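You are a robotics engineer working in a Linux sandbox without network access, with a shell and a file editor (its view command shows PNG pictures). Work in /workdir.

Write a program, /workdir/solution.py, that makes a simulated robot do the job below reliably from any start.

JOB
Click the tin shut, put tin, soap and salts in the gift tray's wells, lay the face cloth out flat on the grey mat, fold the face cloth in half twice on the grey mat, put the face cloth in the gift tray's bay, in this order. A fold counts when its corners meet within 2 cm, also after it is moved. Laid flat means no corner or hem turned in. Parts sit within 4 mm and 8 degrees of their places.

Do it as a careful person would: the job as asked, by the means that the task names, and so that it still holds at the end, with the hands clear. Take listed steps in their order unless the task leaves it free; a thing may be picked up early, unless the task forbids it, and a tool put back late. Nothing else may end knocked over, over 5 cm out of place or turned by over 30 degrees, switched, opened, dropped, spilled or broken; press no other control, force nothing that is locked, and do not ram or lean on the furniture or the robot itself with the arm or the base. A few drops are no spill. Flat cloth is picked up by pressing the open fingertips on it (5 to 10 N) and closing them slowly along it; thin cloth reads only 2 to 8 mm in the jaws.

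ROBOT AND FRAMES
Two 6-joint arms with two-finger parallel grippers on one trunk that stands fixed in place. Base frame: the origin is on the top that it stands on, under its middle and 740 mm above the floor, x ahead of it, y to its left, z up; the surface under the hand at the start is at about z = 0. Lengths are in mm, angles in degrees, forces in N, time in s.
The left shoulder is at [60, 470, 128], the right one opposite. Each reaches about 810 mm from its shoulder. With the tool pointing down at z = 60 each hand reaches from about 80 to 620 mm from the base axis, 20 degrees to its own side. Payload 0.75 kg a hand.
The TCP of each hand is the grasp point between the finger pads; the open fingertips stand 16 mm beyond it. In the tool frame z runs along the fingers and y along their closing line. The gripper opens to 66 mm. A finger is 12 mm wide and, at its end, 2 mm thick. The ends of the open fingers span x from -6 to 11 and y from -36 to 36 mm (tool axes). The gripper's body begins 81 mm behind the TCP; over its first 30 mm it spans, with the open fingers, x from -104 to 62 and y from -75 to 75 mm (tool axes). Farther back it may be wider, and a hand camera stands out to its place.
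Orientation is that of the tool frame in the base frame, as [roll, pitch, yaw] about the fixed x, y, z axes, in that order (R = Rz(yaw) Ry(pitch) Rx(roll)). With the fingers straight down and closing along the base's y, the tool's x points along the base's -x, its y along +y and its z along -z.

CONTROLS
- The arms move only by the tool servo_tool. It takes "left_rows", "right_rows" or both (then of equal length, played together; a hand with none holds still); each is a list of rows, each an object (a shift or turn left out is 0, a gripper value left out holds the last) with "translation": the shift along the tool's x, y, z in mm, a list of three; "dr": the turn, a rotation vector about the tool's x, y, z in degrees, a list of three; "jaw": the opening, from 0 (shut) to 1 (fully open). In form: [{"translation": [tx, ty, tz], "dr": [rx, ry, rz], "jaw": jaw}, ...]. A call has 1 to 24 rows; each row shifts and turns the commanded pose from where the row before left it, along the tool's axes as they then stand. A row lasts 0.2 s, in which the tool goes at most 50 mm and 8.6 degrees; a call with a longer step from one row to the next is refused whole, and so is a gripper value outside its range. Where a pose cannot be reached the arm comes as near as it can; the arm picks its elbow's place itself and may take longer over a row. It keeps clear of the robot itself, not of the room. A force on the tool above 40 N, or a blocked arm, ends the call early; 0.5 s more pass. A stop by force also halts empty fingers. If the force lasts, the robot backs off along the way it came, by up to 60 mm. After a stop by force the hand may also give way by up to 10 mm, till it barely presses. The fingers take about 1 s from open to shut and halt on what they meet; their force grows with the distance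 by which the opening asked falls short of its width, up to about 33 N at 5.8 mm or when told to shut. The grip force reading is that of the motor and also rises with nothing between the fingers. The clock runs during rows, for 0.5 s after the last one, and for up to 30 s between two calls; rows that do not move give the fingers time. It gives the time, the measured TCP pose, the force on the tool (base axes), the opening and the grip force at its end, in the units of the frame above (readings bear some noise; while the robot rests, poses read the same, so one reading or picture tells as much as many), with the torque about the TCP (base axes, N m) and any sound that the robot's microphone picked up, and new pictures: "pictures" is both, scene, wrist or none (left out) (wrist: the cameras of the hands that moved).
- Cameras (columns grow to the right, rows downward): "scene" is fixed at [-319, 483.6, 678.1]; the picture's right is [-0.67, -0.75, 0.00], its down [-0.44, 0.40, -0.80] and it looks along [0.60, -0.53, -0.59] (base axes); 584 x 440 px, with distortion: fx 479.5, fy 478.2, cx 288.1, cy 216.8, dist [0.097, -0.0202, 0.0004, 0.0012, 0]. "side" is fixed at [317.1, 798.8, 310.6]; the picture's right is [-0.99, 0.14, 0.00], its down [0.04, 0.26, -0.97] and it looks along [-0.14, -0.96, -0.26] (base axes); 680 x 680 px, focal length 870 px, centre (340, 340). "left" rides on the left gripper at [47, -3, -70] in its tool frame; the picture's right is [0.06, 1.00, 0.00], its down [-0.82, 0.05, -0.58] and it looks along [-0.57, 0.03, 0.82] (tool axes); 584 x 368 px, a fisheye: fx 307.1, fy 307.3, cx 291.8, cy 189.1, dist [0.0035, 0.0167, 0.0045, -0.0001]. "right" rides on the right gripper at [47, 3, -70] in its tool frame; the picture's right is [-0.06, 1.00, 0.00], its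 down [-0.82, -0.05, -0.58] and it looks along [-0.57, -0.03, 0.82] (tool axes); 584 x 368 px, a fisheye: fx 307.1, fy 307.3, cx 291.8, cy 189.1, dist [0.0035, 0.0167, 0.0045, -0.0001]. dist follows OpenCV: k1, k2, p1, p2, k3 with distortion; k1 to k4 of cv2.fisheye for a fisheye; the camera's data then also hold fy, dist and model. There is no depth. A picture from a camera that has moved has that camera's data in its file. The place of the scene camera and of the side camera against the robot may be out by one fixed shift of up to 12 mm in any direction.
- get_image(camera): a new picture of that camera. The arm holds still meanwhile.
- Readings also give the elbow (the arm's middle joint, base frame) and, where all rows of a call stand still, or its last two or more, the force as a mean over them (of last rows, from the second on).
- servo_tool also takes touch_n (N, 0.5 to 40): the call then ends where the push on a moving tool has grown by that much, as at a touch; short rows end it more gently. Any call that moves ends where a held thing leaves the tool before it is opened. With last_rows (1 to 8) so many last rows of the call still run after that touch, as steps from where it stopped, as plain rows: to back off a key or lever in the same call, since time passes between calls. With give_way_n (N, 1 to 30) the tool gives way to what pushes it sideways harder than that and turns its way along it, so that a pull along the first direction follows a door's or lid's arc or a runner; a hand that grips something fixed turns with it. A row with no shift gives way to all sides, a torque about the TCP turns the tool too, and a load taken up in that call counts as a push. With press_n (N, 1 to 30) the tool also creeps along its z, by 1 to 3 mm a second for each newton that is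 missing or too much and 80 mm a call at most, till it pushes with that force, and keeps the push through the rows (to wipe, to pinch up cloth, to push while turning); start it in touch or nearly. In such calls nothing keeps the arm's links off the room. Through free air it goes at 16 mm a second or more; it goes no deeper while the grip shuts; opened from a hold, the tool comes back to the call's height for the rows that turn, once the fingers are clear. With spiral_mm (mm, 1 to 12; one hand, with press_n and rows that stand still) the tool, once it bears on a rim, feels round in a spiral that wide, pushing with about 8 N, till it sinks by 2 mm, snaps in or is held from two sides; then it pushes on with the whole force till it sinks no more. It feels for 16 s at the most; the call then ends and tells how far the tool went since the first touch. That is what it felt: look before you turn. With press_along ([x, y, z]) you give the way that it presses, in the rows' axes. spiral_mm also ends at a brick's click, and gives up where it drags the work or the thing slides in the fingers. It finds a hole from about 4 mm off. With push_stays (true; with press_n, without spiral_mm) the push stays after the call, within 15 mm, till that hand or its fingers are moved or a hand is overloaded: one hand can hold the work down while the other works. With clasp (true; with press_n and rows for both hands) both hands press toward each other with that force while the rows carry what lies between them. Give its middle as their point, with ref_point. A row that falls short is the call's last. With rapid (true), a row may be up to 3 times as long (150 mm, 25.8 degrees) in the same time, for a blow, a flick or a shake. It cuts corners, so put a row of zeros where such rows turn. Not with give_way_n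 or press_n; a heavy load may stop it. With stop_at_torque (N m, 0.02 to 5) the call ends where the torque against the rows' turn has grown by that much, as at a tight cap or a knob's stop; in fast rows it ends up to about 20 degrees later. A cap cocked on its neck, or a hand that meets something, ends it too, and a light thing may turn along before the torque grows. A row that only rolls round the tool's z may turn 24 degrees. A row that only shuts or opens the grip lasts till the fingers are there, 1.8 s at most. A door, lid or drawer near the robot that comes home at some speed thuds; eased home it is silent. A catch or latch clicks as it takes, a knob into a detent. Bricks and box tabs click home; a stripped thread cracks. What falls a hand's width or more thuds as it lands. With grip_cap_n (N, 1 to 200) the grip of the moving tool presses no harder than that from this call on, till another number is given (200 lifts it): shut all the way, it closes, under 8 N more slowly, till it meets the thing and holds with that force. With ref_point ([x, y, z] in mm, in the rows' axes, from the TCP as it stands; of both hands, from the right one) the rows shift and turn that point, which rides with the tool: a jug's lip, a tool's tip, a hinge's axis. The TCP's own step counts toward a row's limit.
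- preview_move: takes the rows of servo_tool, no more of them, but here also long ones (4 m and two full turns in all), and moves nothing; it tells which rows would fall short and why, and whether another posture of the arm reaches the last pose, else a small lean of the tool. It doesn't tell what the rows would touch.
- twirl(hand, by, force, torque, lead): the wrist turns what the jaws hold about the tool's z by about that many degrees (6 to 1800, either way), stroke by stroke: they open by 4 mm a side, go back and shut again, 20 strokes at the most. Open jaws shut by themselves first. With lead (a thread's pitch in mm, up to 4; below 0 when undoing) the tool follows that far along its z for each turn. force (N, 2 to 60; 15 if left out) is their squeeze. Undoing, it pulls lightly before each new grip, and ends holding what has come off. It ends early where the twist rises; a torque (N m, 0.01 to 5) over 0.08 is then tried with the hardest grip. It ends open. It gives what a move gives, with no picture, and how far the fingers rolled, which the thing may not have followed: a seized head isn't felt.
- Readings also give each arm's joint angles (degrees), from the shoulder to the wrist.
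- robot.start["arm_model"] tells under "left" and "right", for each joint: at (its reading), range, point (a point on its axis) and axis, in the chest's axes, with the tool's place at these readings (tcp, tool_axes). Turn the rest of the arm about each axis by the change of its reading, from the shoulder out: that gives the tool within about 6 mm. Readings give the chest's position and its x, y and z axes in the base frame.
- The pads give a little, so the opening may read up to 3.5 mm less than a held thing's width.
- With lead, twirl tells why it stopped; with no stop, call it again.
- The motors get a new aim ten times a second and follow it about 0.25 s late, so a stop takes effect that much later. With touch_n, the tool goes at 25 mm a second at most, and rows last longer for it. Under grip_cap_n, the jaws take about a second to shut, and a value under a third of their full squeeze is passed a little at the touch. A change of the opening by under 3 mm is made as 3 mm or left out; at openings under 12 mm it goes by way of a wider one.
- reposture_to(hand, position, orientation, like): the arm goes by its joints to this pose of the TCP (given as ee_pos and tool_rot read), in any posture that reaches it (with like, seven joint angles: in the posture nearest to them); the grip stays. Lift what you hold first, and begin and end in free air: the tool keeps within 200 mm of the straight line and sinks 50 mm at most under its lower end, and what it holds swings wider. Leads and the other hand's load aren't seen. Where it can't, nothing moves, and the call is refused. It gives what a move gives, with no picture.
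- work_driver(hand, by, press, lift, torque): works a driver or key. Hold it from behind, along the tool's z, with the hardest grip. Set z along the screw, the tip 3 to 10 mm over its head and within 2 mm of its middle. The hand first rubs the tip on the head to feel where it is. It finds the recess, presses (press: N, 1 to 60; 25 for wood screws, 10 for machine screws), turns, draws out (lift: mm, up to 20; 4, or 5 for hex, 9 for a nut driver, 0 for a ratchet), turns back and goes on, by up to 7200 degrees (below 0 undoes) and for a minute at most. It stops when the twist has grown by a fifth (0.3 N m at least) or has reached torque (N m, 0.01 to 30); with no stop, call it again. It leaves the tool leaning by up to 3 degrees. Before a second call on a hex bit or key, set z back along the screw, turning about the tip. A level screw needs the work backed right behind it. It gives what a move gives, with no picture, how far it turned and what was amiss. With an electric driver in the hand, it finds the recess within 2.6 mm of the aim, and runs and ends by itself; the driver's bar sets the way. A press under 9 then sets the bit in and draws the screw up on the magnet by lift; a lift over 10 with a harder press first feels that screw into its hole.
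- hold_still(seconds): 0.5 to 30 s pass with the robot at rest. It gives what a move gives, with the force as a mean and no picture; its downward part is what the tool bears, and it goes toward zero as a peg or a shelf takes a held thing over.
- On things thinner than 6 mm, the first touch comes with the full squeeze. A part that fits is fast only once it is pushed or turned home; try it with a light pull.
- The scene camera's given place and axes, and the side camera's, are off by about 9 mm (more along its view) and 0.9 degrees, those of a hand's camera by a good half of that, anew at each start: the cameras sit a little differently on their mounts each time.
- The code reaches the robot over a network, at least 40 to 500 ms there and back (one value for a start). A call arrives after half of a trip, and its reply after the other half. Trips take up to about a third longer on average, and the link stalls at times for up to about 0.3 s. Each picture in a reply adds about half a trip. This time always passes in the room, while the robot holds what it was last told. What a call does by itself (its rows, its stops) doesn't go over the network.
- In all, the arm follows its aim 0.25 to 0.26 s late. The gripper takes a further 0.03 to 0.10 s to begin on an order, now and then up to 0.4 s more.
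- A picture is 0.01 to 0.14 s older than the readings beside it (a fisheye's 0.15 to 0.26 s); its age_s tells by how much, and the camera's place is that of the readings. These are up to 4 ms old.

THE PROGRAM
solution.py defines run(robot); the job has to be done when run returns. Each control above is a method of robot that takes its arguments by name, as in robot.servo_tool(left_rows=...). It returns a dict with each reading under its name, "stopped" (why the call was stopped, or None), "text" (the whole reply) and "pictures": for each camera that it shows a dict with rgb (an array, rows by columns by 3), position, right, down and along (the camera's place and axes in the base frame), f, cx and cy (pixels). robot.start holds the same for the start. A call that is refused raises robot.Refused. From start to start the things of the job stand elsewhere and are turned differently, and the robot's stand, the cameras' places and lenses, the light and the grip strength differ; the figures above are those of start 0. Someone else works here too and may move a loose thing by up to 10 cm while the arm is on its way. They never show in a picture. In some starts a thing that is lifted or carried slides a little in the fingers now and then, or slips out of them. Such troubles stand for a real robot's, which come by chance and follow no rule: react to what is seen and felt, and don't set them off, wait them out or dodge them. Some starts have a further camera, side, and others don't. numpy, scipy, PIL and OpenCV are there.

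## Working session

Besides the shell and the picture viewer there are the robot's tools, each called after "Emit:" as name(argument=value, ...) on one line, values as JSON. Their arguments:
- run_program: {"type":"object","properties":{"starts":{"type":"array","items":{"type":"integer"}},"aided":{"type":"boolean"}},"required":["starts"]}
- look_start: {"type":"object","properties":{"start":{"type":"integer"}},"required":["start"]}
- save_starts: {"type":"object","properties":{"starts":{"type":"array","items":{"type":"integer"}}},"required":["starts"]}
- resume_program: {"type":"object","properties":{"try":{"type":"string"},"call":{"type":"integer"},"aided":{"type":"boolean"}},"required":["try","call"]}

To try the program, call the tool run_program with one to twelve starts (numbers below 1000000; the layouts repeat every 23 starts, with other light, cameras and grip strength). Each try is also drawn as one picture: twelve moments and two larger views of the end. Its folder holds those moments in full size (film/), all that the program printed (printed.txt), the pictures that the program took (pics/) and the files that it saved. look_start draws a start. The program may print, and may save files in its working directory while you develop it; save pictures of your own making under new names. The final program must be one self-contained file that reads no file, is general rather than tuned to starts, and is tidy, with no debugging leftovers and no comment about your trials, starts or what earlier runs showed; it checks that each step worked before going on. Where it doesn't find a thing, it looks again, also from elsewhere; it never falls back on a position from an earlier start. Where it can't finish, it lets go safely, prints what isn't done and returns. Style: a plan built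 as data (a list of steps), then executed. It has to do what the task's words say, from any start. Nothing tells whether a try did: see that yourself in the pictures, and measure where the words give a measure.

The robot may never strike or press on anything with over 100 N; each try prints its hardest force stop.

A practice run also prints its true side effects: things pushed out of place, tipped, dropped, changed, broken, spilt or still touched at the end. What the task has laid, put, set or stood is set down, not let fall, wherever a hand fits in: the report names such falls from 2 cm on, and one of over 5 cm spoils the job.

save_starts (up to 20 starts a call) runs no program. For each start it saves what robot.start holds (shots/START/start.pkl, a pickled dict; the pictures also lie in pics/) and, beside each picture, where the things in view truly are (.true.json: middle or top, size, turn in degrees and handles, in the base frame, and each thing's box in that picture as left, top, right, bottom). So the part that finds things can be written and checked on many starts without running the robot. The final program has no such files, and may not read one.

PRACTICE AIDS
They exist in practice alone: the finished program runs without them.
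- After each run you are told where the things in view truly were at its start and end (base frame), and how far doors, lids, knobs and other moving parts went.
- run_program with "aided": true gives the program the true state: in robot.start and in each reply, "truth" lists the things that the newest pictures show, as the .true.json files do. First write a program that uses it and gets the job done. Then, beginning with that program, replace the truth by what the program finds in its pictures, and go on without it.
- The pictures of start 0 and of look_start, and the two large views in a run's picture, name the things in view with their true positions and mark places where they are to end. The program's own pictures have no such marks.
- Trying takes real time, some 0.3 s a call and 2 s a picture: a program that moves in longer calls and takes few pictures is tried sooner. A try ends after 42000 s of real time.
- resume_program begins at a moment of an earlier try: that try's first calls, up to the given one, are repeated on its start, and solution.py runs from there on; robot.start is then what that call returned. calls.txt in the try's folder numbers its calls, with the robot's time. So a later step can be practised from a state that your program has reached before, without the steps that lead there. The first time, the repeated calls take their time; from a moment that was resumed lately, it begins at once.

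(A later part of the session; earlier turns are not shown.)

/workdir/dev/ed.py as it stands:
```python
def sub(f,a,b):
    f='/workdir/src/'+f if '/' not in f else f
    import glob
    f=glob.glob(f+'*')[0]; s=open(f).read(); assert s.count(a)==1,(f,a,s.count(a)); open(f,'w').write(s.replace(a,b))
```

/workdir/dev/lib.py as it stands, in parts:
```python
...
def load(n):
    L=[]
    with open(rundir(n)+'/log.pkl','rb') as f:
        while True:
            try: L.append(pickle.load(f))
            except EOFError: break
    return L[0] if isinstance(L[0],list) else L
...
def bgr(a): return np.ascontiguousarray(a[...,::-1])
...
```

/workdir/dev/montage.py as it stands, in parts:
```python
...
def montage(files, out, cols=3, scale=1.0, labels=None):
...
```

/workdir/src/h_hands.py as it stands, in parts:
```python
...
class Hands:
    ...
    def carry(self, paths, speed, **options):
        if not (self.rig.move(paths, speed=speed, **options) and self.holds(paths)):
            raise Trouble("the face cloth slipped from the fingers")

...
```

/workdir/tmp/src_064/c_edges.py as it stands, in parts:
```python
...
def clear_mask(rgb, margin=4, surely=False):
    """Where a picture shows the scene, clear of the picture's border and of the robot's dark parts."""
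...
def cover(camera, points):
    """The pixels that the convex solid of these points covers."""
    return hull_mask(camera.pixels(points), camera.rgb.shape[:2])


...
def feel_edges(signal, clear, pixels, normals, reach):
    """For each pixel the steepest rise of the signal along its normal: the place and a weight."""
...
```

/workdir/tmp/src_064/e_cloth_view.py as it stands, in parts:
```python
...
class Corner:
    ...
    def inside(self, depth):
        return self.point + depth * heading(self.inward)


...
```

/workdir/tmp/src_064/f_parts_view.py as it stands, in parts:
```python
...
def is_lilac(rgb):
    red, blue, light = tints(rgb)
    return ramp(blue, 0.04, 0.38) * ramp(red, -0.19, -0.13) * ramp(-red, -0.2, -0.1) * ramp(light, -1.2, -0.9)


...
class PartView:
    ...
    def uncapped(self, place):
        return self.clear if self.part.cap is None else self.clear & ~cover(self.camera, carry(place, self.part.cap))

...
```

```bash
cd /workdir; sed -n '/sits the soap/,$p' runs/065_start163/trace.txt | cut -c1-200 | head -60; sed -n '276,292p' runs/065_start175/trace.txt | cut -c1-260;  sed -n '317,332p' runs/065_start180/trace.txt | cut -c1-260
```

```text
!  sits the soap 0.94 [-0.5 -0.3 -0.2] 1.1
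#68 t161.1 w255 L [294.7 308.4 103.7] F[-3.  2.  1.] g66.0/0 ['left'] 
   tray 100 0.70 [-0.5 -0.4]
   spot the salts 0.94 [50.1 13.5  6. ]
#69 t162.9 w258 L [330.1 299.   92. ] F[-5.  3.  0.] g66.0/0 ['left'] 
   tray 83 0.78 [-0.2  0.4]
   spot the salts 0.00 [49.8 13.6  6. ]
#70 t164.3 w260 L [329.9 299.7 122.7] F[ 1. -1. -5.] g66.0/0  
! again the salts
#71 t166.4 w263 L [230.  205.8 180.5] F[-3.  5. -3.] g66.0/0 ['left'] 
   tray 213 0.98 [-0.5 -0.4]
   spot the salts 0.92 [51.8 14.4  6. ]
#72 t168.6 w266 L [294.  304.4 108.1] F[ 1. -1.  3.] g66.0/0 ['left'] 
   tray 131 0.89 [0.6 0.2]
   spot the salts 0.93 [50.5 13.6  6. ]
#73 t170.4 w269 L [327.7 299.6  92.1] F[-5.  2. -0.] g66.0/0 ['left'] 
   tray 82 0.75 [0.3 0.1]
   spot the salts 0.00 [49.7 13.5  6. ]
#74 t171.9 w271 L [330.6 301.2 121.9] F[ 1. -1. -3.] g66.0/0  
! again the salts
#75 t174.0 w274 L [232.1 206.3 177.5] F[-3.  6. -3.] g66.0/0 ['left'] 
   tray 210 0.99 [-0.6 -0.6]
   spot the salts 0.92 [51.5 14.5  6. ]
#76 t176.2 w278 L [294.3 305.6 108.4] F[ 1. -0.  4.] g66.0/0 ['left'] 
   tray 121 0.83 [0.2 0.5]
   spot the salts 0.94 [50.3 13.5  6. ]
#77 t178.1 w281 L [326.  299.1  91.7] F[-5.  3.  1.] g66.0/0 ['left'] 
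   tray 84 0.76 [0.  0.1]
   spot the salts 0.00 [49.7 13.4  6. ]
#78 t179.5 w282 L [329.8 300.3 121.4] F[ 0. -1. -5.] g66.0/0  
! again the salts
#79 t181.6 w285 L [228.3 204.8 178.4] F[-2.  6. -4.] g66.0/0 ['left'] 
   tray 215 0.99 [-0.5 -0.6]
   spot the salts 0.92 [51.7 14.5  6. ]
#80 t183.8 w289 L [294.7 306.  108.1] F[ 0. -0.  3.] g66.0/0 ['left'] 
   tray 103 0.72 [0.7 0.2]
   spot the salts 0.92 [50.2 13.5  6. ]
#81 t185.6 w292 L [327.9 300.7  93.5] F[-6.  2.  1.] g66.0/0 ['left'] 
   tray 83 0.77 [-0.1  0.5]
   spot the salts 0.00 [49.7 13.5  6. ]
#82 t187.1 w294 L [330.6 299.7 121.3] F[-1. -1. -5.] g66.0/0  
! again the salts
#83 t189.1 w297 L [229.5 206.4 179.8] F[-3.  6. -4.] g66.0/0 ['left'] 
   tray 216 0.99 [-0.3 -0.8]
   spot the salts 0.92 [51.8 14.4  6. ]
#84 t191.4 w300 L [294.6 306.8 106.9] F[ 1. -1.  4.] g66.0/0 ['left'] 
   tray 102 0.71 [0.1 0.6]
   spot the salts 0.93 [50.3 13.4  6. ]
#85 t193.2 w303 L [327.8 299.3  90.8] F[-6.  4.  0.] g66.0/0 ['left'] 
   tray 82 0.76 [0.3 0.2]
   spot the salts 0.00 [49.8 13.5  6. ]
#86 t194.8 w305 L [329.1 299.8 121.5] F[ 0.  0. -5.] g66.0/0  
! again the salts
#87 t196.8 w308 L [231.1 204.6 181. ] F[-4.  6. -3.] g66.0/0 ['left'] 
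   tray 210 0.98 [-1.3 -0.4]
   spot the salts 0.93 [51.8 14.3  6. ]
#88 t199.0 w314 L [295.2 305.4 108.4] F[ 0. -1.  3.] g66.0/0 ['left'] 
   tray 101 0.71 [1.2 0.2]
   spot the salts 0.93 [50.2 13.4  6. ]
#89 t200.9 w317 L [327.4 300.1  90.8] F[-5.  3. -1.] g66.0/0 ['left'] 
   true [[153, -274, 3], [145, -265, 12], [181, 5, 15], [172, -2, 5]] way [0.0949, 0.9955] o [172.0, 8.2]
!  plan 28 [(0, 45, 20)] -283,8,3 -275,-1,12 -2,9,15 -10,1,5
#154 t377.5 w722 R [ 196.7 -259.4   73.8] F[ 0. -0.  3.] g60.1/0  
#155 t379.0 w724 R [ 194.9 -260.1   58.7] F[0. 1. 4.] g60.1/0 ['right'] 
!  corner [-2.2 -3.3]
#156 t380.2 w726 R [ 191.7 -262.6   38.8] F[ 1. -1.  4.] g60.1/0  
#157 t381.1 w727 R [ 192.1 -262.4   29.1] F[ 2. -0.  3.] g60.1/0  
#158 t383.5 w738 R [ 193.1 -267.5   17.6] F[0. 2. 2.] g50.2/0  stops so far: 1, the hardest at 53 N | stopped in row 8 (right hand): the force on the tool passed its limit at 53 N (the readings are from after the stop); the commanded pose is now the measured o
#159 t386.8 w764 R [ 195.1 -264.7   19. ] F[0. 0. 9.] g8.9/26  stops so far: 1, the hardest at 53 N
#160 get_image side
   true [[167, -287, 8], [153, -267, 35], [173, -20, 15], [164, -28, 5]] way [0.0949, 0.9955] o [172.0, 8.2]
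!  took [8.9] [array([ 3., -2.,  5.])] -294,23,8 -276,7,35 -28,4,15 -37,-5,5
#161 t388.8 w787 R [ 194.3 -290.    32.2] F[ 3.  6. -4.] g6.6/18  stops so far: 1, the hardest at 53 N
#162 get_image side
   true [[163, -312, 19], [148, -290, 44], [165, -51, 15], [156, -58, 5]] way [0.0949, 0.9955] o [167.0, -44.6]
!  taut [array([ 192.3, -291.8,   17.5])] -267,21,19 -246,4,44 -7,-1,15 -14,-10,5
#163 t392.2 w822 R [ 209.5 -191.3  120.7] F[-2. -4. -1.] g6.3/18 ['right'] stops so far: 1, the hardest at 53 N
!  plan 10 [(0, 40, 12)] -287,9,3 -275,-2,13 -2,7,15 -10,-3,5
#178 t495.3 w1067 R [ 205.4 -214.7  203.3] F[3. 6. 3.] g60.0/0  
#179 t499.6 w1072 R [ 191.5 -272.5   76.2] F[0. 0. 4.] g60.0/0  
#180 t501.2 w1075 R [ 191.6 -274.5   60.6] F[-1.  1.  3.] g60.0/0 ['right'] 
!  corner [ 0.1 -4.6]
#181 t502.7 w1077 R [ 191.2 -278.2   38.5] F[-0.  0.  4.] g60.0/0  
#182 t503.7 w1079 R [ 191.9 -277.7   29.1] F[-0.  0.  4.] g60.0/0  
#183 t506.3 w1089 R [ 191.6 -282.    18.5] F[0. 1. 2.] g49.0/0  stops so far: 1, the hardest at 49 N | stopped in row 8 (right hand): the force on the tool passed its limit at 49 N (the readings are from after the stop); the commanded pose is now the measured 
#184 t509.5 w1113 R [ 193.  -280.8   19.1] F[-1. -1.  9.] g9.6/19  stops so far: 1, the hardest at 49 N
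#185 get_image side
   true [[166, -301, 9], [147, -280, 35], [165, -29, 15], [154, -37, 5]] way [0.0775, 0.997] o [164.9, 0.4]
!  took [9.6] [array([ 2., -3.,  4.])] -300,24,9 -281,4,35 -29,2,15 -38,-8,5
#186 t511.6 w1131 R [ 193.7 -286.7   33.8] F[ 3.  6. -3.] g6.7/12  stops so far: 1, the hardest at 49 N
#187 get_image side
   true [[165, -307, 20], [145, -286, 49], [161, -40, 15], [150, -48, 5]] way [0.0775, 0.997] o [162.2, -34.5]
!  taut [array([ 194.9, -282.9,   18.1])] -271,24,20 -252,2,49 -6,-1,15 -14,-11,5
```

```bash
cd /workdir; cat src/f_parts_view.py; cat dev/pics.py
```

```text
# ---------------------------------------------------------------- tin, lid, soap and salts in pictures

def tints(rgb, blur=0.9):
    """Redness, blueness and brightness (logarithmic) against the wood in the picture."""
    red, green, blue = np.moveaxis(np.log(cv2.GaussianBlur(rgb.astype(np.float32), (0, 0), blur) + 8), -1, 0)
    channels = np.array([red - green, blue - green, green])
    wood = (channels[1] < -0.17) & (channels[0] > 0.05) & (green > 4.2)
    return channels - (np.median(channels[:, wood], 1) if wood.sum() > 500 else np.array([0.18, -0.35, 5.2]))[:, None, None]


def ramp(values, low, high):
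    return np.clip((values - low) / (high - low), 0, 1)


def is_teal(rgb):
    red, _, _ = tints(rgb)
    return ramp(-red, 0.1, 0.8)


def is_yellow(rgb):
    """In glare, yellow and wood look nearly alike; there the brighter passes for yellow, with less weight."""
    red, blue, light = tints(rgb)
    yellow = ramp(-red - 0.25 * blue - 0.7 * np.maximum(blue, 0), 0.02, 0.14)
    yellow *= ramp(red, -0.45, -0.3) * ramp(light, -0.9, -0.6)
    red, green, _ = np.moveaxis(cv2.GaussianBlur(rgb.astype(np.float32), (0, 0), 0.9) + 1, -1, 0)
    glare = ramp(green / red, 0.95, 0.975) * ramp(green, 225, 235)
    return np.maximum(yellow * (1 - 0.35 * glare), 0.65 * glare)


def is_scrub(rgb):
    red, blue, _ = tints(rgb)
    light = cv2.medianBlur(tints(rgb)[2].astype(np.float32), 5)
    return ramp(blue, 0.02, 0.26) * ramp(light, -0.15, 0.02) * ramp(-red, -0.15, -0.05) * ramp(red, -0.45, -0.3)


def is_lilac(rgb):
    red, blue, light = tints(rgb)
    return ramp(blue, 0.04, 0.38) * ramp(red, -0.19, -0.13) * ramp(-red, -0.2, -0.1) * ramp(light, -1.2, -0.9)


def cylinder(radius, bottom, top, taper=0.0):
    return np.vstack([raised(ring_edge((0, 0), r, r / 8), z) for r, z in ((radius - taper, bottom), (radius, top))])


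def rounded_box(size, radius):
    ways = unit(np.array([way for way in np.ndindex(5, 5, 5) if max(way) == 4 or min(way) == 0]) - 2.0)
    inner = np.asarray(size) / 2 - radius
    corners = np.vstack([ways[(ways * signs >= 0).all(1)] * radius + inner * signs
                         for signs in 2 * np.array(list(np.ndindex(2, 2, 2))) - 1])
    return corners + [0, 0, size[2] / 2]


class Part:
    """A small thing of one colour. Its frame stands on the middle of its foot; the jaws take it across x."""

    def __init__(self, name, size, grip_height, solid, colour, cap=None):
        self.name, self.grip_height, self.solid, self.colour, self.cap = name, grip_height, solid, colour, cap
        self.width, self.length, self.height = size
        self.round = self.width == self.length
        self.radius = self.width / 2 if self.round else math.hypot(self.width, self.length) / 2
        self.bulk = cylinder(self.radius, 0, self.height) if self.round else solid

    def sunk(self, depth):
        """What shows of the part when it stands in a well."""
        part = copy.copy(self)
        part.solid = np.maximum(self.solid, [-np.inf, -np.inf, depth])
        return part


class PartView:
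    """One part's colour in one picture. Fits come with a score from 0 to 1."""

    def __init__(self, part, camera):
        self.part, self.camera = part, camera
        signal = part.colour(camera.rgb).astype(np.float32)
        self.mask = signal > 0.5
        self.falling = cv2.GaussianBlur(-60 * signal, (0, 0), 0.8)
        self.clear = clear_mask(camera.rgb, 2, self.mask)

    def uncapped(self, place):
        return self.clear if self.part.cap is None else self.clear & ~cover(self.camera, carry(place, self.part.cap))

    def rim(self, place):
        """Points of the solid on its outline in the picture, with the outward normals there."""
        pixels = self.camera.pixels(carry(place, self.part.solid))
        order = cv2.convexHull(pixels.astype(np.float32), returnPoints=False)[:, 0]
        order = np.r_[order, order[0]]
        sides = np.diff(pixels[order], axis=0)
        along = np.r_[0, np.cumsum(norm(sides))]
        marks = (np.arange(90) + 0.5) * along[-1] / 90
        points = np.stack([np.interp(marks, along, values) for values in self.part.solid[order].T], -1)
        return points, -across(unit(sides))[np.searchsorted(along, marks) - 1]

    def score(self, place):
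        inside, clear = cover(self.camera, carry(place, self.part.solid)), self.uncapped(place)
        around = ndimage.binary_dilation(inside, iterations=max(3, round(0.12 * math.sqrt(inside.sum())))) & ~inside
        if (inside & clear).sum() < 0.2 * max(inside.sum(), 300) or not (around & clear).any():
            return 0.0
        return float(self.mask[inside & clear].mean() - self.mask[around & clear].mean())

    def refine(self, place, rises=False, reach=24):
        """Slide and turn the part on its foot, and raise it if allowed, till its outline fits."""
        slack = np.array([30, 30, 0.01 if self.part.round else 30, 30 if rises else 0.01])
        values = np.zeros(4)

        def pixels(points, values):
            return self.camera.pixels(carry(place @ flat_frame(*values), points))

        for span in [span for span in (24, 12, 8, 5, 3, 2) if span <= reach]:
            points, normals = self.rim(place @ flat_frame(*values))
            found, weights = feel_edges(self.falling, self.uncapped(place @ flat_frame(*values)),
                                        pixels(points, values), normals, span)
            values = least_squares(lambda v: np.r_[weights * ((pixels(points, v) - found) * normals).sum(1), v / slack],
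                                   values, loss="cauchy", f_scale=span / 4, max_nfev=12).x
        place = place @ flat_frame(*values)
        return place, self.score(place)

    def near(self, place, rises=False):
        return max((self.refine(place, rises, reach) for reach in (8, 24)), key=lambda fit: fit[1])

    def search(self, ground):
        """The best fit anywhere; `ground` gives the height to stand on at a point, or None."""
        labels, _ = ndimage.label(ndimage.binary_opening(self.mask & self.clear, np.ones((3, 3))))
        fits = [(None, 0.0)]
        for label in np.argsort(-np.bincount(labels.ravel())[1:])[:10]:
            pixels, z = np.argwhere(labels == label + 1)[:, ::-1], BAY_FLOOR
            for _ in range(2):
                if z is not None:
                    points = self.camera.on_plane(pixels, z + self.part.solid[:, 2].mean())[:, :2]
                    z = ground(points.mean(0))
            if z is None:
                continue
            _, (first, second), angle = cv2.minAreaRect(points.astype(np.float32))
            place = flat_frame(*points.mean(0), angle + 90 * (first > second), z)
            if 0.2 < len(pixels) / max(cover(self.camera, carry(place, self.part.solid)).sum(), 100) < 1.8:
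                fits.append(self.near(place))
        return max(fits, key=lambda fit: fit[1])


LID = Part("the lid", (52, 52, 12.5), 1.8, cylinder(25.3, 0, 12.3, 0.8), is_teal)
TIN = Part("the open tin", (50, 50, 34), 16, cylinder(23.5, 33, 33.1), is_scrub)
SHUT_TIN = Part("the tin", (52, 52, 38.5), 17, cylinder(25.3, 26.2, 38.5, 0.8), is_teal)
SOAP = Part("the soap", (40, 60, 28), 14, rounded_box((40, 60, 28), 4), is_yellow)
SALTS = Part("the salts", (25, 25, 62), 25, cylinder(12.5, 0, 52), is_lilac, cylinder(12.5, 51, 63))
WELLS = {SHUT_TIN: (TIN_WELL, 12.0), SOAP: (SOAP_WELL, 10.0), SALTS: (SALTS_WELL, 18.0)}
import sys,glob; sys.path.insert(0,'/workdir/dev')
from montage import montage
import cv2,os
# usage: pics.py run[:start] pattern cols scale [first [last]] [crop x0,y0,x1,y1]
r=sys.argv[1].split(':'); d=glob.glob('/workdir/runs/%03d_start%s'%(int(r[0]),r[1] if r[1:] else '*'))[0]
fs=sorted(f for p in sys.argv[2].split(',') for f in glob.glob(d+'/pics/*_'+p+'.png'))
a=int(sys.argv[5]) if len(sys.argv)>5 else 0; b=int(sys.argv[6]) if len(sys.argv)>6 else 9999
fs=[f for f in fs if a<=int(os.path.basename(f).split('_')[0])<=b]
ims=[cv2.imread(f) for f in fs]
if len(sys.argv)>7:
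    x0,y0,x1,y1=map(int,sys.argv[7].split(',')); ims=[i[y0:y1,x0:x1] for i in ims]
montage(ims,'/workdir/tmp/m1.png',int(sys.argv[3]),float(sys.argv[4]),[os.path.basename(f)[:-4] for f in fs]); print(len(fs))
```

```bash
cd /workdir; cat src/c_edges.py | sed -n 1,90p; cat > /tmp/v.py <<'EOF'
exec(open('/workdir/dev/lib.py').read())
L=load('/workdir/runs/065_start163'); ims=[]
for k in (68,69):
    rgb=L[k]['out']['pictures']['left']['rgb']; m=is_lilac(rgb); c=clear_mask(rgb,2,m>.5)
    ims+=[bgr(rgb),cv2.cvtColor((m*255).astype(np.uint8),cv2.COLOR_GRAY2BGR),cv2.cvtColor((c*255).astype(np.uint8),cv2.COLOR_GRAY2BGR)]
montage(ims,'/workdir/tmp/m1.png',3,0.9)
EOF
python3 /tmp/v.py
```

```text
# ---------------------------------------------------------------- known shapes in pictures

def line_edge(start, end, spacing):
    """Points along a line, each with the normal to its right: rows of x, y, nx, ny."""
    start, end = np.asarray(start, float), np.asarray(end, float)
    count = max(2, round(norm(end - start) / spacing))
    points = start + (end - start) * ((np.arange(count) + 0.5) / count)[:, None]
    return np.c_[points, np.tile(-across(unit(end - start)), (count, 1))]


def box_corners(centre, size):
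    return np.asarray(centre, float) + np.array([[-1, -1], [1, -1], [1, 1], [-1, 1]]) * np.asarray(size) / 2


def box_edge(centre, size, spacing):
    corners = box_corners(centre, size)
    return np.vstack([line_edge(a, b, spacing)[1:-1] for a, b in zip(corners, np.roll(corners, -1, 0))])


def ring_edge(centre, radius, spacing):
    angles = np.linspace(0, 2 * np.pi, round(2 * np.pi * radius / spacing), endpoint=False)
    normals = np.c_[np.cos(angles), np.sin(angles)]
    return np.c_[np.asarray(centre) + radius * normals, normals]


def brightness(rgb):
    return 100 * np.log(rgb[..., :2].astype(np.float32).mean(2) + 15)


def warmth(rgb):
    rgb = rgb.astype(np.float32)
    return 300 * (rgb[..., 0] - rgb[..., 2]) / (rgb.sum(2) + 20)


def clear_mask(rgb, margin=4, surely=False):
    """Where a picture shows the scene, clear of the picture's border and of the robot's dark parts."""
    smooth = cv2.GaussianBlur(rgb, (0, 0), 1.2).astype(np.float32)
    top = smooth.max(2)
    dark = (top < 0.4 * np.percentile(top, 90)) & (smooth[..., 0] - smooth[..., 2] < 6 + 0.22 * top)
    robot = cv2.morphologyEx((dark > surely).astype(np.uint8), cv2.MORPH_OPEN, np.ones((7, 7), np.uint8))
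    return ndimage.binary_erosion(np.pad(robot == 0, 1), np.ones((3, 3)), margin)[1:-1, 1:-1]


def pinkness(rgb):
    """About 0.4 on the face cloth, 0 on grey and below 0 on wood; made up for where red is overexposed."""
    red, green, blue = np.moveaxis(np.log(cv2.GaussianBlur(rgb.astype(np.float32), (0, 0), 0.8) + 8), -1, 0)
    overexposed = np.clip((np.exp(red) - 246) / 12, 0, 1)
    return np.minimum(red - 2 * green + blue, 1.5 * (red - blue)) * (1 + 2 * overexposed)


def cloth_mask(rgb):
    """The face cloth's pixels."""
    pink = (pinkness(rgb) > 0.18) & (rgb[..., 0] > 0.3 * np.percentile(rgb[..., 0], 90))
    return ndimage.binary_opening(pink, np.ones((2, 2)))


def hull_mask(pixels, shape):
    hull = cv2.convexHull(np.round(8 * pixels).astype(np.int32, order="C"))
    return cv2.fillConvexPoly(np.zeros(shape, np.uint8), hull, 1, shift=3) > 0


def cover(camera, points):
    """The pixels that the convex solid of these points covers."""
    return hull_mask(camera.pixels(points), camera.rgb.shape[:2])


def box_mask(camera, place, size, height, margin):
    """The pixels that a box standing at `place` covers."""
    corners = box_corners((0, 0), np.asarray(size) + 2 * margin)
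    rim = np.vstack([line_edge(a, b, 10) for a, b in zip(corners, np.roll(corners, -1, 0))])
    mask = np.zeros(camera.rgb.shape[:2], np.uint8)
    for z in (0, height):
        cv2.fillPoly(mask, [np.round(camera.pixels(carry(place, raised(rim, z)))).astype(np.int32)], 1)
    return mask > 0


def sample(image, pixels, order=1):
    return ndimage.map_coordinates(image, [pixels[..., 1], pixels[..., 0]], order=order)


def feel_edges(signal, clear, pixels, normals, reach):
    """For each pixel the steepest rise of the signal along its normal: the place and a weight."""
    steps = np.arange(-reach - 1, reach + 1.01, 0.5)
    line = pixels[:, None] + steps[None, :, None] * normals[:, None]
    values = np.mean([sample(signal, line + side * across(normals)[:, None]) for side in (-1.5, 0, 1.5)], 0)
    rise = (values[:, 2:] - values[:, :-2]) * sample(clear.astype(np.uint8), line, 0)[:, 1:-1]
    best, index = rise[:, 1:-1].argmax(1) + 1, np.arange(len(pixels))
    before, peak, after = (rise[index, best + k] for k in (-1, 0, 1))
```

View /workdir/tmp/m1.png

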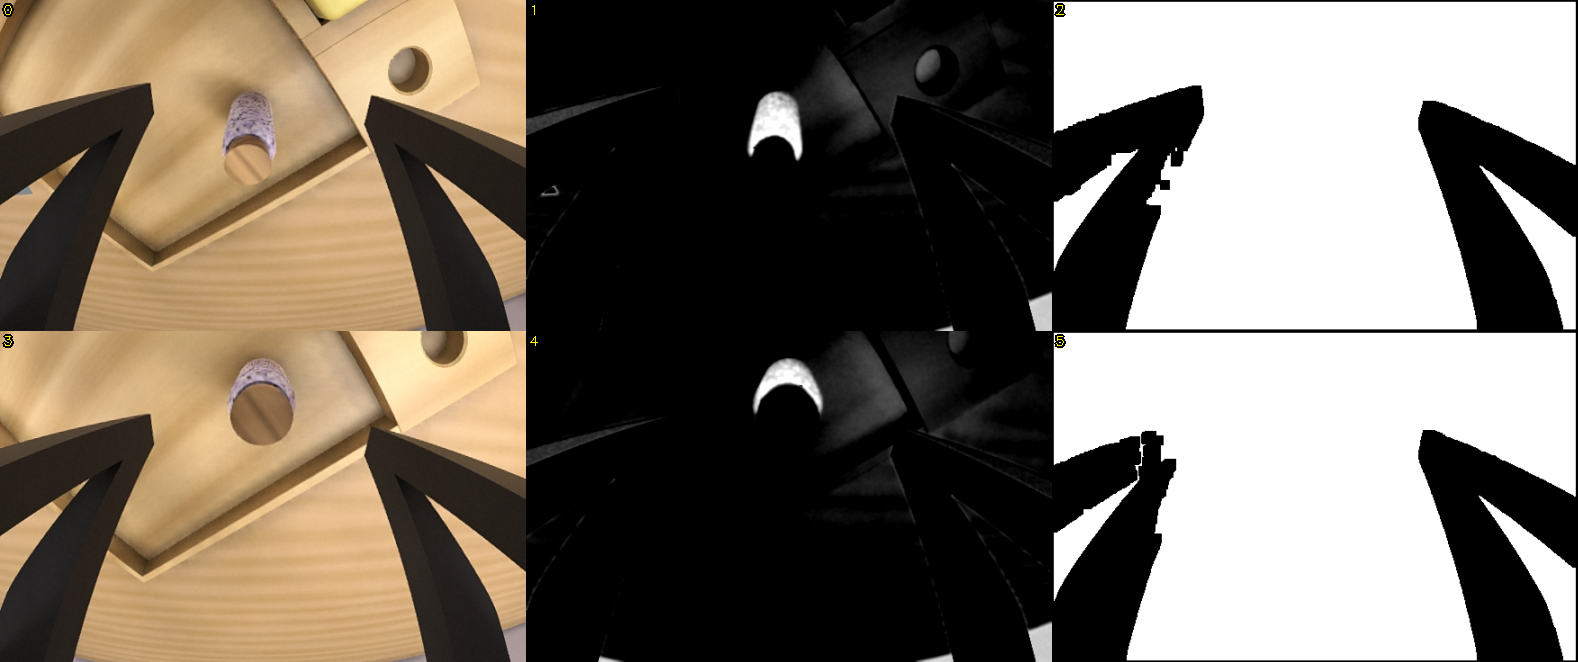

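```bash
cd /workdir; cat > /tmp/e.py <<'EOF'
exec(open('/workdir/dev/ed.py').read())
sub('f_','''        return self.clear if self.part.cap is None else self.clear & ~cover(self.camera, carry(place, self.part.cap))
''','''        return np.True_ if self.part.cap is None else ~cover(self.camera, carry(place, self.part.cap))
''')
sub('f_','''        inside, clear = cover(self.camera, carry(place, self.part.solid)), self.uncapped(place)
''','''        inside, uncapped = cover(self.camera, carry(place, self.part.solid)), self.uncapped(place)
        clear = self.clear & uncapped
''')
sub('f_','''0.2 * max(inside.sum(), 300) or''','''0.2 * max((inside & uncapped).sum(), 600) or''')
sub('f_','''feel_edges(self.falling, self.uncapped(place''','''feel_edges(self.falling, self.clear & self.uncapped(place''')
sub('f_','''(inside & uncapped).sum(), 600)''','''(inside & uncapped).sum(), 300)''')
EOF
python3 /tmp/e.py; for s in 161 164 166 167 169 174 178; do echo == $s; sed -n '/step lay/,$p' runs/065_start$s/trace.txt | grep '^!' | grep -v 'sheet\|place\|step' | cut -c1-170 | awk '/plan/{n++} n==2' | head -12; done; cat dev/t36.py dev/t30.py
```

```text
== 161
!  plan 34 [(0, 45, 4)] -285,-5,3 -276,-12,12 -3,10,13 -7,-2,6
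!  corner [-4.4  0.3]
!  took [7.9] [array([1., 4., 6.])] -290,6,10 -272,-7,37 -23,2,13 -28,-9,6
!  taut [array([ 194.6, -320. ,   15.3])] -268,2,21 -252,-11,47 -10,-7,13 -14,-17,6
!  corner [-9.9 -9.8]
!  apex ['49.4'] -159,17,114 -131,10,143 -2,3,13 -6,-7,6
!  down [array([-0.,  1., -0.])] -55,12,50 -19,1,45 -2,3,12 -6,-7,6
!  open -18,5,36 -5,4,32 -2,3,11 -6,-7,6
!  done -14,3,22 0,1,16 -2,2,9 -6,-7,5 <4:14 al[-9  5  3  0] ac[ 3  1  2 -7] z[22 16  9  5] top41>
!  wiped -14,3,22 0,1,16 -2,2,9 -6,-7,5 <4:14 al[-9  5  3  0] ac[ 3  1  2 -7] z[22 16  9  5] top41>
!  square [139. 137. 147. 137.] 2.8
!  stack [ 162. -114.    0.  -90.   13.   -4.] [-5.8 -2.8] -14,7,22 0,5,16 -2,6,9 -6,-3,5
== 164
!  plan 10 [(0, 45, 12)] -284,2,3 -275,-5,12 -2,2,15 -6,-9,8
!  corner [-1.7 -2.4]
!  took [8.2] [array([0., 2., 5.])] -293,16,6 -273,-1,37 -24,-4,15 -29,-15,8
!  taut [array([ 200. , -306.9,   18. ])] -270,16,19 -246,-3,49 -6,-9,15 -11,-20,8
!  corner [-9.  -9.4]
!  apex ['48.6'] -159,24,110 -130,7,140 1,0,15 -5,-11,8
!  down [array([ 1., -0.,  0.])] -66,23,50 -31,-6,43 1,-1,15 -5,-11,8
!  open -17,4,47 -7,-1,34 1,-1,13 -5,-11,8
!  done -12,-2,25 1,-3,16 1,-2,10 -5,-11,8 <4:13 al[-8  5  5 -1] ac[ 3  1  2 -6] z[25 16 10  8] top41>
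!  wiped -13,-2,24 1,-4,16 1,-2,10 -5,-11,8 <4:14 al[-9  5  5  0] ac[ 3  1  3 -6] z[24 16 10  8] top41>
!  square [142. 142. 145. 137.] 4.3
!  stack [ 164. -100.    0.  -89.   13.   -4.] [-3.  -2.1] -13,1,24 1,0,16 1,2,10 -4,-8,8
== 166
!  plan 50 [(0, 35, 16)] -292,2,3 -281,-7,13 -7,8,15 -15,0,8
!  corner [-5.  -0.6]
!  took [11.3] [array([2., 2., 4.])] -277,13,12 -286,2,27 -28,3,15 -36,-5,8
!  taut [array([ 190.7, -255.6,   17.7])] -258,13,25 -261,2,42 -9,-8,15 -16,-15,8
!  corner [-13.5 -11.6]
!  apex ['46.7'] -142,33,115 -142,22,131 2,5,15 -5,-2,8
!  down [array([ 1., -0., -0.])] -58,28,36 -44,9,41 2,5,15 -5,-2,8
!  open -34,26,30 -8,16,38 2,5,15 -5,-2,8
!  done -25,28,23 3,21,18 2,5,15 -5,-2,8 <4:36 al[-19   9   8   1] ac[ 15   8  -8 -15] z[23 18 15  8] top53>
!  wiped -20,27,23 3,21,18 2,5,14 -5,-2,8 <4:33 al[-15   8   7   0] ac[ 14   8  -8 -15] z[23 18 14  8] top46>
!  square [148. 155. 141. 132.] 19.9
!  stack [159. -43.   0. -88.  13.   0.] [-3.8 -1.7] -20,32,23 3,26,18 2,10,14 -5,3,8
== 167
!  plan 50 [(0, 40, 0)] -293,13,3 -276,-3,13 -3,18,14 -14,3,5
!  corner [-2.2 -3.2]
!  took [8.4] [array([1., 4., 6.])] -288,20,9 -281,3,33 -24,8,14 -37,-5,5
!  taut [array([ 183. , -313. ,   18.1])] -266,19,20 -252,0,46 -14,-9,14 -26,-21,5
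!  corner [-25.1 -18. ]
!  apex ['51.0'] -142,49,110 -118,34,135 3,15,14 -10,3,5
!  down [array([0., 0., 0.])] -51,28,40 -20,11,43 3,15,14 -10,3,5
!  open -20,23,40 -13,8,26 3,15,14 -10,3,5
!  done -14,22,23 -12,6,15 3,14,11 -10,2,5 <4:20 al[-5 -4 11 -2] ac[11 -5  3 -9] z[23 15 11  5] top44>
!  wiped -14,22,23 -12,6,15 3,14,11 -10,2,5 <4:20 al[-5 -4 11 -2] ac[11 -5  3 -9] z[23 15 11  5] top44>
!  square [141. 139. 151. 138.] 10.6
!  stack [ 148. -103.    0.  -87.   13.   -4.] [-4.7  0.2] -16,28,23 -13,12,15 1,21,11 -11,8,5
== 169
!  plan 44 [(0, 45, 12)] -284,10,3 -278,6,12 -4,2,14 -6,-3,6
!  corner [-2.4 -3. ]
!  took [8.7] [array([3., 3., 5.])] -283,35,13 -286,20,34 -25,-1,14 -28,-6,6
!  taut [array([ 197.1, -305.1,   18.3])] -261,31,27 -264,18,45 -11,-9,14 -14,-14,6
!  corner [ -7.9 -11.8]
!  apex ['50.5'] -150,38,116 -149,22,133 -1,-2,14 -4,-6,6
!  down [array([ 2., -1., -1.])] -54,24,45 -43,4,36 -1,-2,13 -4,-6,6
!  open -25,20,39 -1,6,38 -1,-2,14 -4,-6,6
!  done -16,15,27 5,4,20 -1,-2,12 -4,-6,6 <4:24 al[-12   9   3   0] ac[12  1 -5 -9] z[27 20 12  6] top50>
!  wiped -19,15,30 5,4,21 -1,-2,12 -4,-6,6 <4:26 al[-14   9   4   1] ac[12  1 -5 -9] z[30 21 12  6] top49>
!  square [139. 138. 150. 137.] 4.4
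!  stack [162. -96.   0. -92.  13.  -1.] [-5.4 -1.3] -25,18,30 -1,8,21 -6,2,12 -9,-2,6
== 174
!  plan 27 [(0, 45, 4)] -286,10,3 -272,-3,14 1,10,15 -9,-6,5
!  corner [-1.8 -2.9]
!  took [7.3] [array([2., 2., 5.])] -288,18,8 -275,2,34 -20,4,15 -30,-11,5
!  taut [array([ 193.9, -322.8,   17. ])] -261,15,21 -246,0,45 0,4,15 -10,-12,5
!  corner [-4.1 -5.9]
!  apex ['44.4'] -156,23,113 -128,10,136 3,8,15 -7,-7,5
!  down [array([ 1.,  1., -2.])] -50,19,44 -10,8,37 2,7,14 -7,-7,5
!  open -11,15,40 -3,5,29 2,7,14 -7,-7,5
!  done -5,13,24 1,2,16 3,7,10 -7,-7,5 <4:20 al[-3  3  5 -5] ac[  9  -2   3 -11] z[24 16 10  5] top43>
!  wiped -5,13,24 1,2,16 3,7,10 -7,-7,5 <4:20 al[-3  3  5 -5] ac[  9  -2   3 -11] z[24 16 10  5] top43>
!  square [140. 140. 144. 134.] 4.7
!  stack [ 170. -113.    0.  -91.   13.   -4.] [-5.5 -0.1] -6,18,24 1,6,16 3,11,10 -7,-2,5
== 178
!  plan 16 [(0, 45, 8)] -284,1,3 -273,-8,12 -1,13,15 -6,-1,6
!  corner [-3.2 -2.2]
!  took [9.0] [array([-0.,  3.,  5.])] -292,12,10 -271,-3,37 -23,7,15 -27,-7,6
!  taut [array([ 191.7, -323.4,   17.5])] -268,11,21 -250,-3,48 -8,-2,15 -13,-16,6
!  corner [-10.2 -11.7]
!  apex ['50.1'] -154,23,113 -126,13,141 1,8,15 -4,-6,6
!  down [array([ 1.,  1., -0.])] -57,21,52 -25,3,47 1,7,15 -4,-6,6
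!  open -13,9,44 -7,5,35 1,7,14 -4,-6,6
!  done -10,3,22 2,2,15 1,7,9 -4,-6,6 <4:14 al[-7  5  4 -2] ac[ 2  0  5 -7] z[22 15  9  6] top40>
!  wiped -10,3,22 2,2,15 1,7,9 -4,-6,6 <4:14 al[-7  5  4 -2] ac[ 2  0  5 -7] z[22 15  9  6] top40>
!  square [139. 139. 149. 140.] 2.8
!  stack [ 165. -115.    0.  -92.   13.   -4.] [-5.3 -1.5] -11,8,22 1,7,15 0,12,9 -5,-1,6
exec(open('/workdir/dev/lib.py').read())
# fixed-camera crops round the cloth at '!' tags: run:start,... tags cols scale [half]
ims=[];labs=[]; half=int(sys.argv[5]) if len(sys.argv)>5 else 110
for rs in sys.argv[1].split(','):
    run,s=rs.split(':'); d='/workdir/runs/%03d_start%s'%(int(run),s); L=load(d); n=0; marks=[]
    for l in open(d+'/trace.txt'):
        if l.startswith('#'): n=int(l.split()[0][1:])
        if l.startswith('!'): marks.append((l[1:].split()[0],n))
    for tag in sys.argv[2].split(','):
        name,_,k=tag.partition(':')
        try: n=[n for t,n in marks if t==name][int(k or 0)]
        except IndexError: ims.append(np.zeros((300,400,3),np.uint8)); labs.append(rs+' -'); continue
        i=next(i for i in range(n,-1,-1) if L[i]['name']=='get_image'); o=L[i]['out']; pic=list(o['pictures'].values())[0]; c=Camera(pic)
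        t=truth(o,'face cloth'); p=np.array(t['centre'],float) if t else np.array([200,-100,10.]); x,y=c.pixels(p); r=half*c.focal[0]/norm(p-c.place[:3,3])
        M=np.array([[200/r,0,200-x*200/r],[0,200/r,150-y*200/r]]); ims.append(cv2.warpAffine(bgr(c.rgb),M,(400,300),flags=cv2.INTER_CUBIC)); labs.append('%s #%d %s'%(rs,i,tag))
montage(ims,'/workdir/tmp/m1.png',int(sys.argv[3]),float(sys.argv[4]),labs)
exec(open('/workdir/dev/lib.py').read())
# wrist pictures (apex, down) of fold 1
ims=[];labs=[]
for rs in sys.argv[1].split(','):
    run,s=rs.split(':'); d='/workdir/runs/%03d_start%s'%(int(run),s); L=load(d); n=0; marks=[]
    for l in open(d+'/trace.txt'):
        if l.startswith('#'): n=int(l.split()[0][1:])
        if l.startswith('!'): marks.append((l[1:].split()[0],n))
    for cam in sys.argv[3].split(','):
      for tag in sys.argv[2].split(','):
        name,_,k=tag.partition(':'); n=[n for t,n in marks if t==name][int(k or 0)]
        i=next(i for i in range(n,-1,-1) if cam in (L[i]['out'].get('pictures') or {})); im=bgr(L[i]['out']['pictures'][cam]['rgb'])
        g=(im/255.)**0.8*255; ims.append(g[20:368,92:492].astype(np.uint8)); labs.append('%s #%d %s %s'%(rs,i,tag,cam[0]))
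montage(ims,'/workdir/tmp/m1.png',int(sys.argv[4]),float(sys.argv[5]),labs)
```

```bash
cd /workdir; python3 dev/t36.py 65:161,65:178,65:166,65:169 took:1,taut:1,apex:1,down:1,wiped 5 0.9 150
```

```text
(no output)
```

View /workdir/tmp/m1.png

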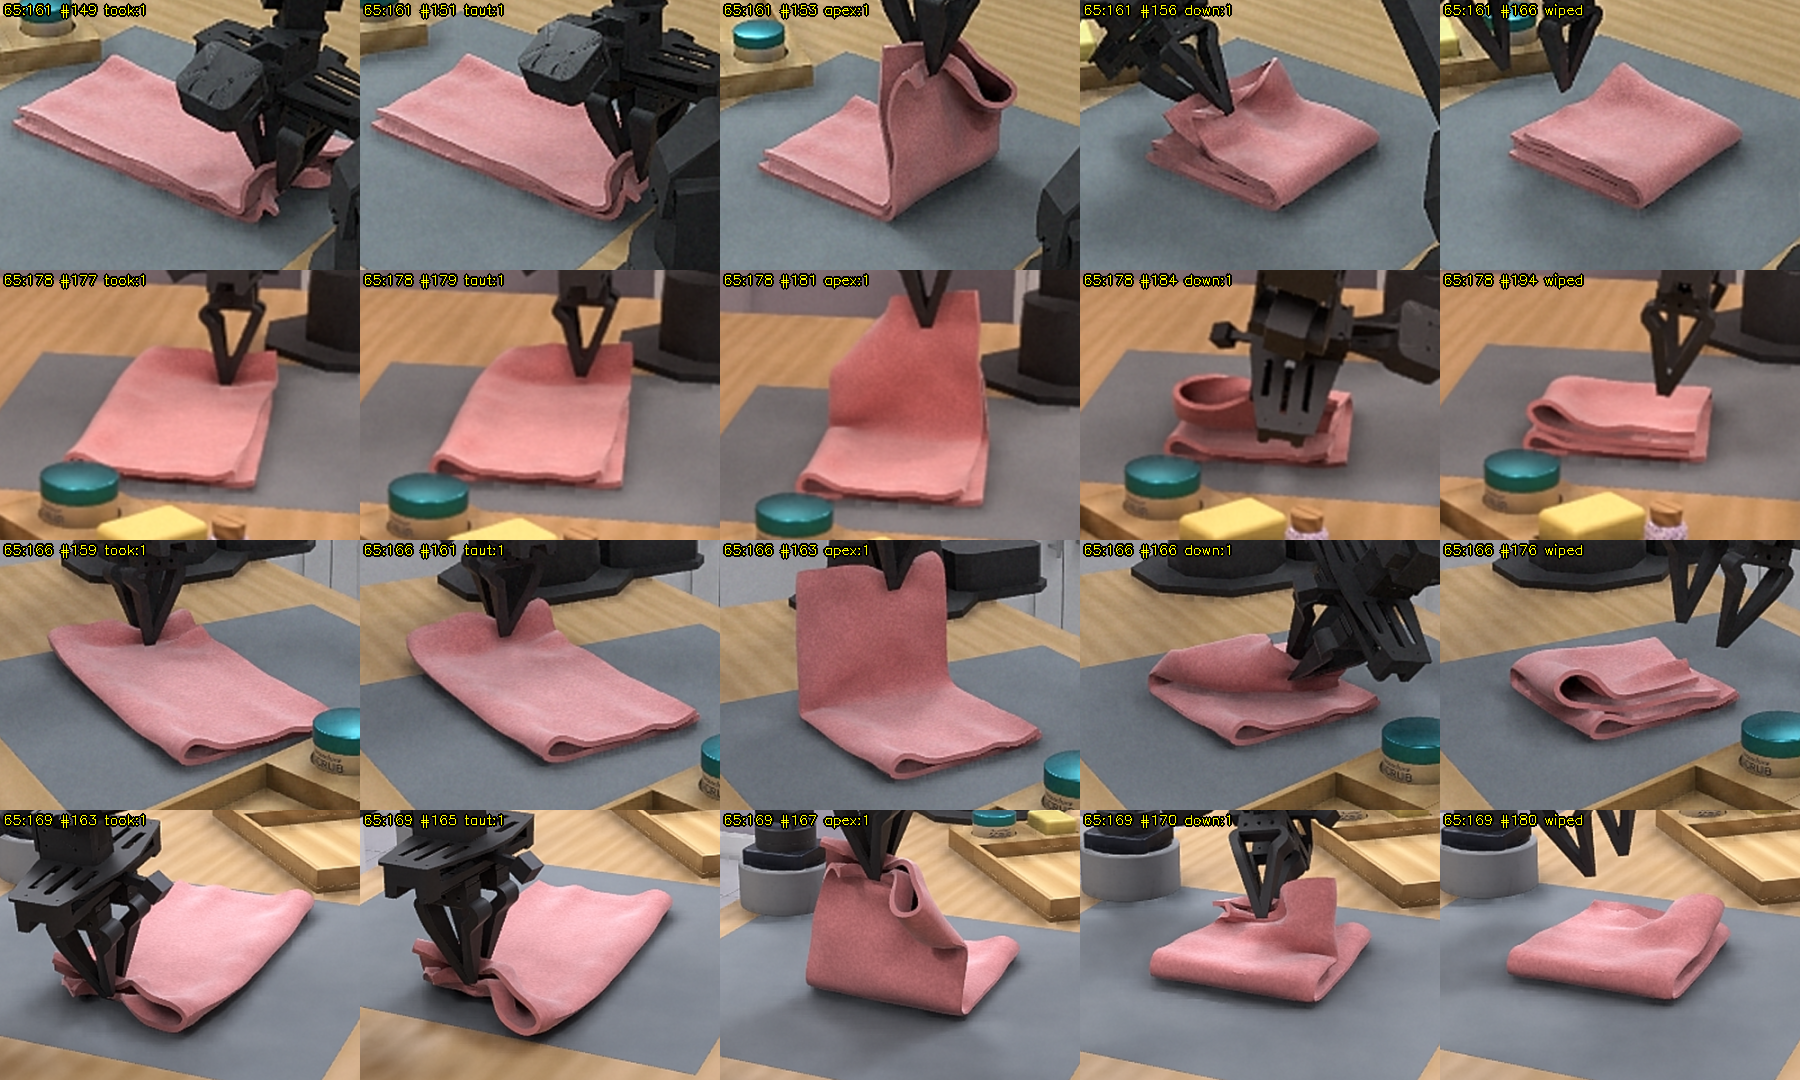

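```bash
cd /workdir; cat dev/t55.py | head -40; cat dev/rp.py
```

```text
# fold 2: what predicts the landing?
import sys,re,glob,ast,numpy as np
exec(open('/workdir/dev/t48.py').read().split('import os')[0])
X=[]
nums=lambda s:[float(x) for x in re.findall(r'-?\d+\.?\d*',s.replace('np.float64',''))]
for run in sys.argv[1:]:
  for d in sorted(glob.glob('/workdir/runs/%03d_*'%int(run)),key=lambda d:int(d.split('start')[1])):
    A=open(d+'/trace.txt').read().splitlines(); T=[l[1:].strip() for l in A if l.startswith('!')]
    try: i=[k for k,l in enumerate(T) if l.startswith('plan')][1]; j=next(k for k,l in enumerate(T) if l.startswith('wiped') and k>i)
    except (StopIteration,IndexError): continue
    S={l.split()[0]:l for l in T[i:j+1]}; Q=lambda t:q(S[t].split(']')[-1] if t not in('done','wiped') else S[t]); P=Q('plan')
    if not(P[0,0]<P[2,0]-100 and P[1,0]<P[3,0]-100): continue
    cor=[nums(l) for l in T[i:j] if l.startswith('corner')]
    if len(cor)<2 or not all(cor): print('nosight',d); continue
    pl=nums(S['plan'].split(']')[0]); W=Q('wiped'); D=Q('done'); fl=nums(S['apex'].split(']')[0])[0]; tk=nums(S['took'].split('])]')[0])
    ml=lambda W:(W[:2,:2].mean(0)-W[2:,:2].mean(0))
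    sq=[l for l in T[:i] if l.startswith('strip')][-1]; sd=nums(sq)
    X.append([int(d.split('start')[1]),*ml(W),*ml(D),*ml(Q('down')),pl[0],pl[1],pl[2],pl[3],*cor[0],*cor[1],fl,tk[0],*tk[1:3],*Q('apex')[2:,:2].mean(0),Q('apex')[2,0],Q('apex')[3,1],P[0,1]-P[1,1],P[2,1]-P[3,1],Q('taut')[0,2],Q('taut')[1,2]])
X=np.array(X); N='start p t pDone tDone pDn tDn draw tilt lean etilt s0x s0y seenX seenY flap gap tkx tky lieAl lieAc l2al botAc ovR ovL z0 z1'.split()
print(' '.join('%5s'%n for n in N))
for r in X[np.argsort(X[:,2])]: print(' '.join('%5.0f'%x for x in r))
for c in (1,2): print(' '.join('%5.2f'%np.corrcoef(X[:,c],X[:,k])[0,1] for k in range(len(N))))
print(' '.join('%5.1f'%x for x in X.mean(0)));print(' '.join('%5.1f'%x for x in X.std(0)))
np.save('/workdir/tmp/f2.npy',X)
exec(open('/workdir/dev/lib.py').read()); exec(open('/workdir/dev/snap.py').read())
import ast,re
def marks(d):
    n=0; M=[]; last=None
    for l in open(d+'/trace.txt'):
        if l.startswith('#'): n=int(l.split()[0][1:])
        if l.startswith('   true'):
            a,b=l[8:].split(' way '); w,o=b.split(' o '); last=(np.array(ast.literal_eval(a),float)+.5*np.sign(np.array(ast.literal_eval(a))),np.array(ast.literal_eval(w)),ast.literal_eval(o.strip()))
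        if l.startswith('!'): M.append((l[1:].split()[0],n,l[1:].strip(),last))
    return M
def state(run,s,L,n,cam,tag='8'):
    i=next(i for i in range(n,-1,-1) if cam in (L[i]['out'].get('pictures') or {}) and 'left_ee_pos' in L[i]['out'])
    return restore(FakeRobot(L[i]['out']),run,s,tag)
def dots(im,c,P,col,r=3):
    for p in c.pixels(np.array(P,float)): cv2.circle(im,tuple(np.round(p).astype(int).tolist()),r,col,1)
```

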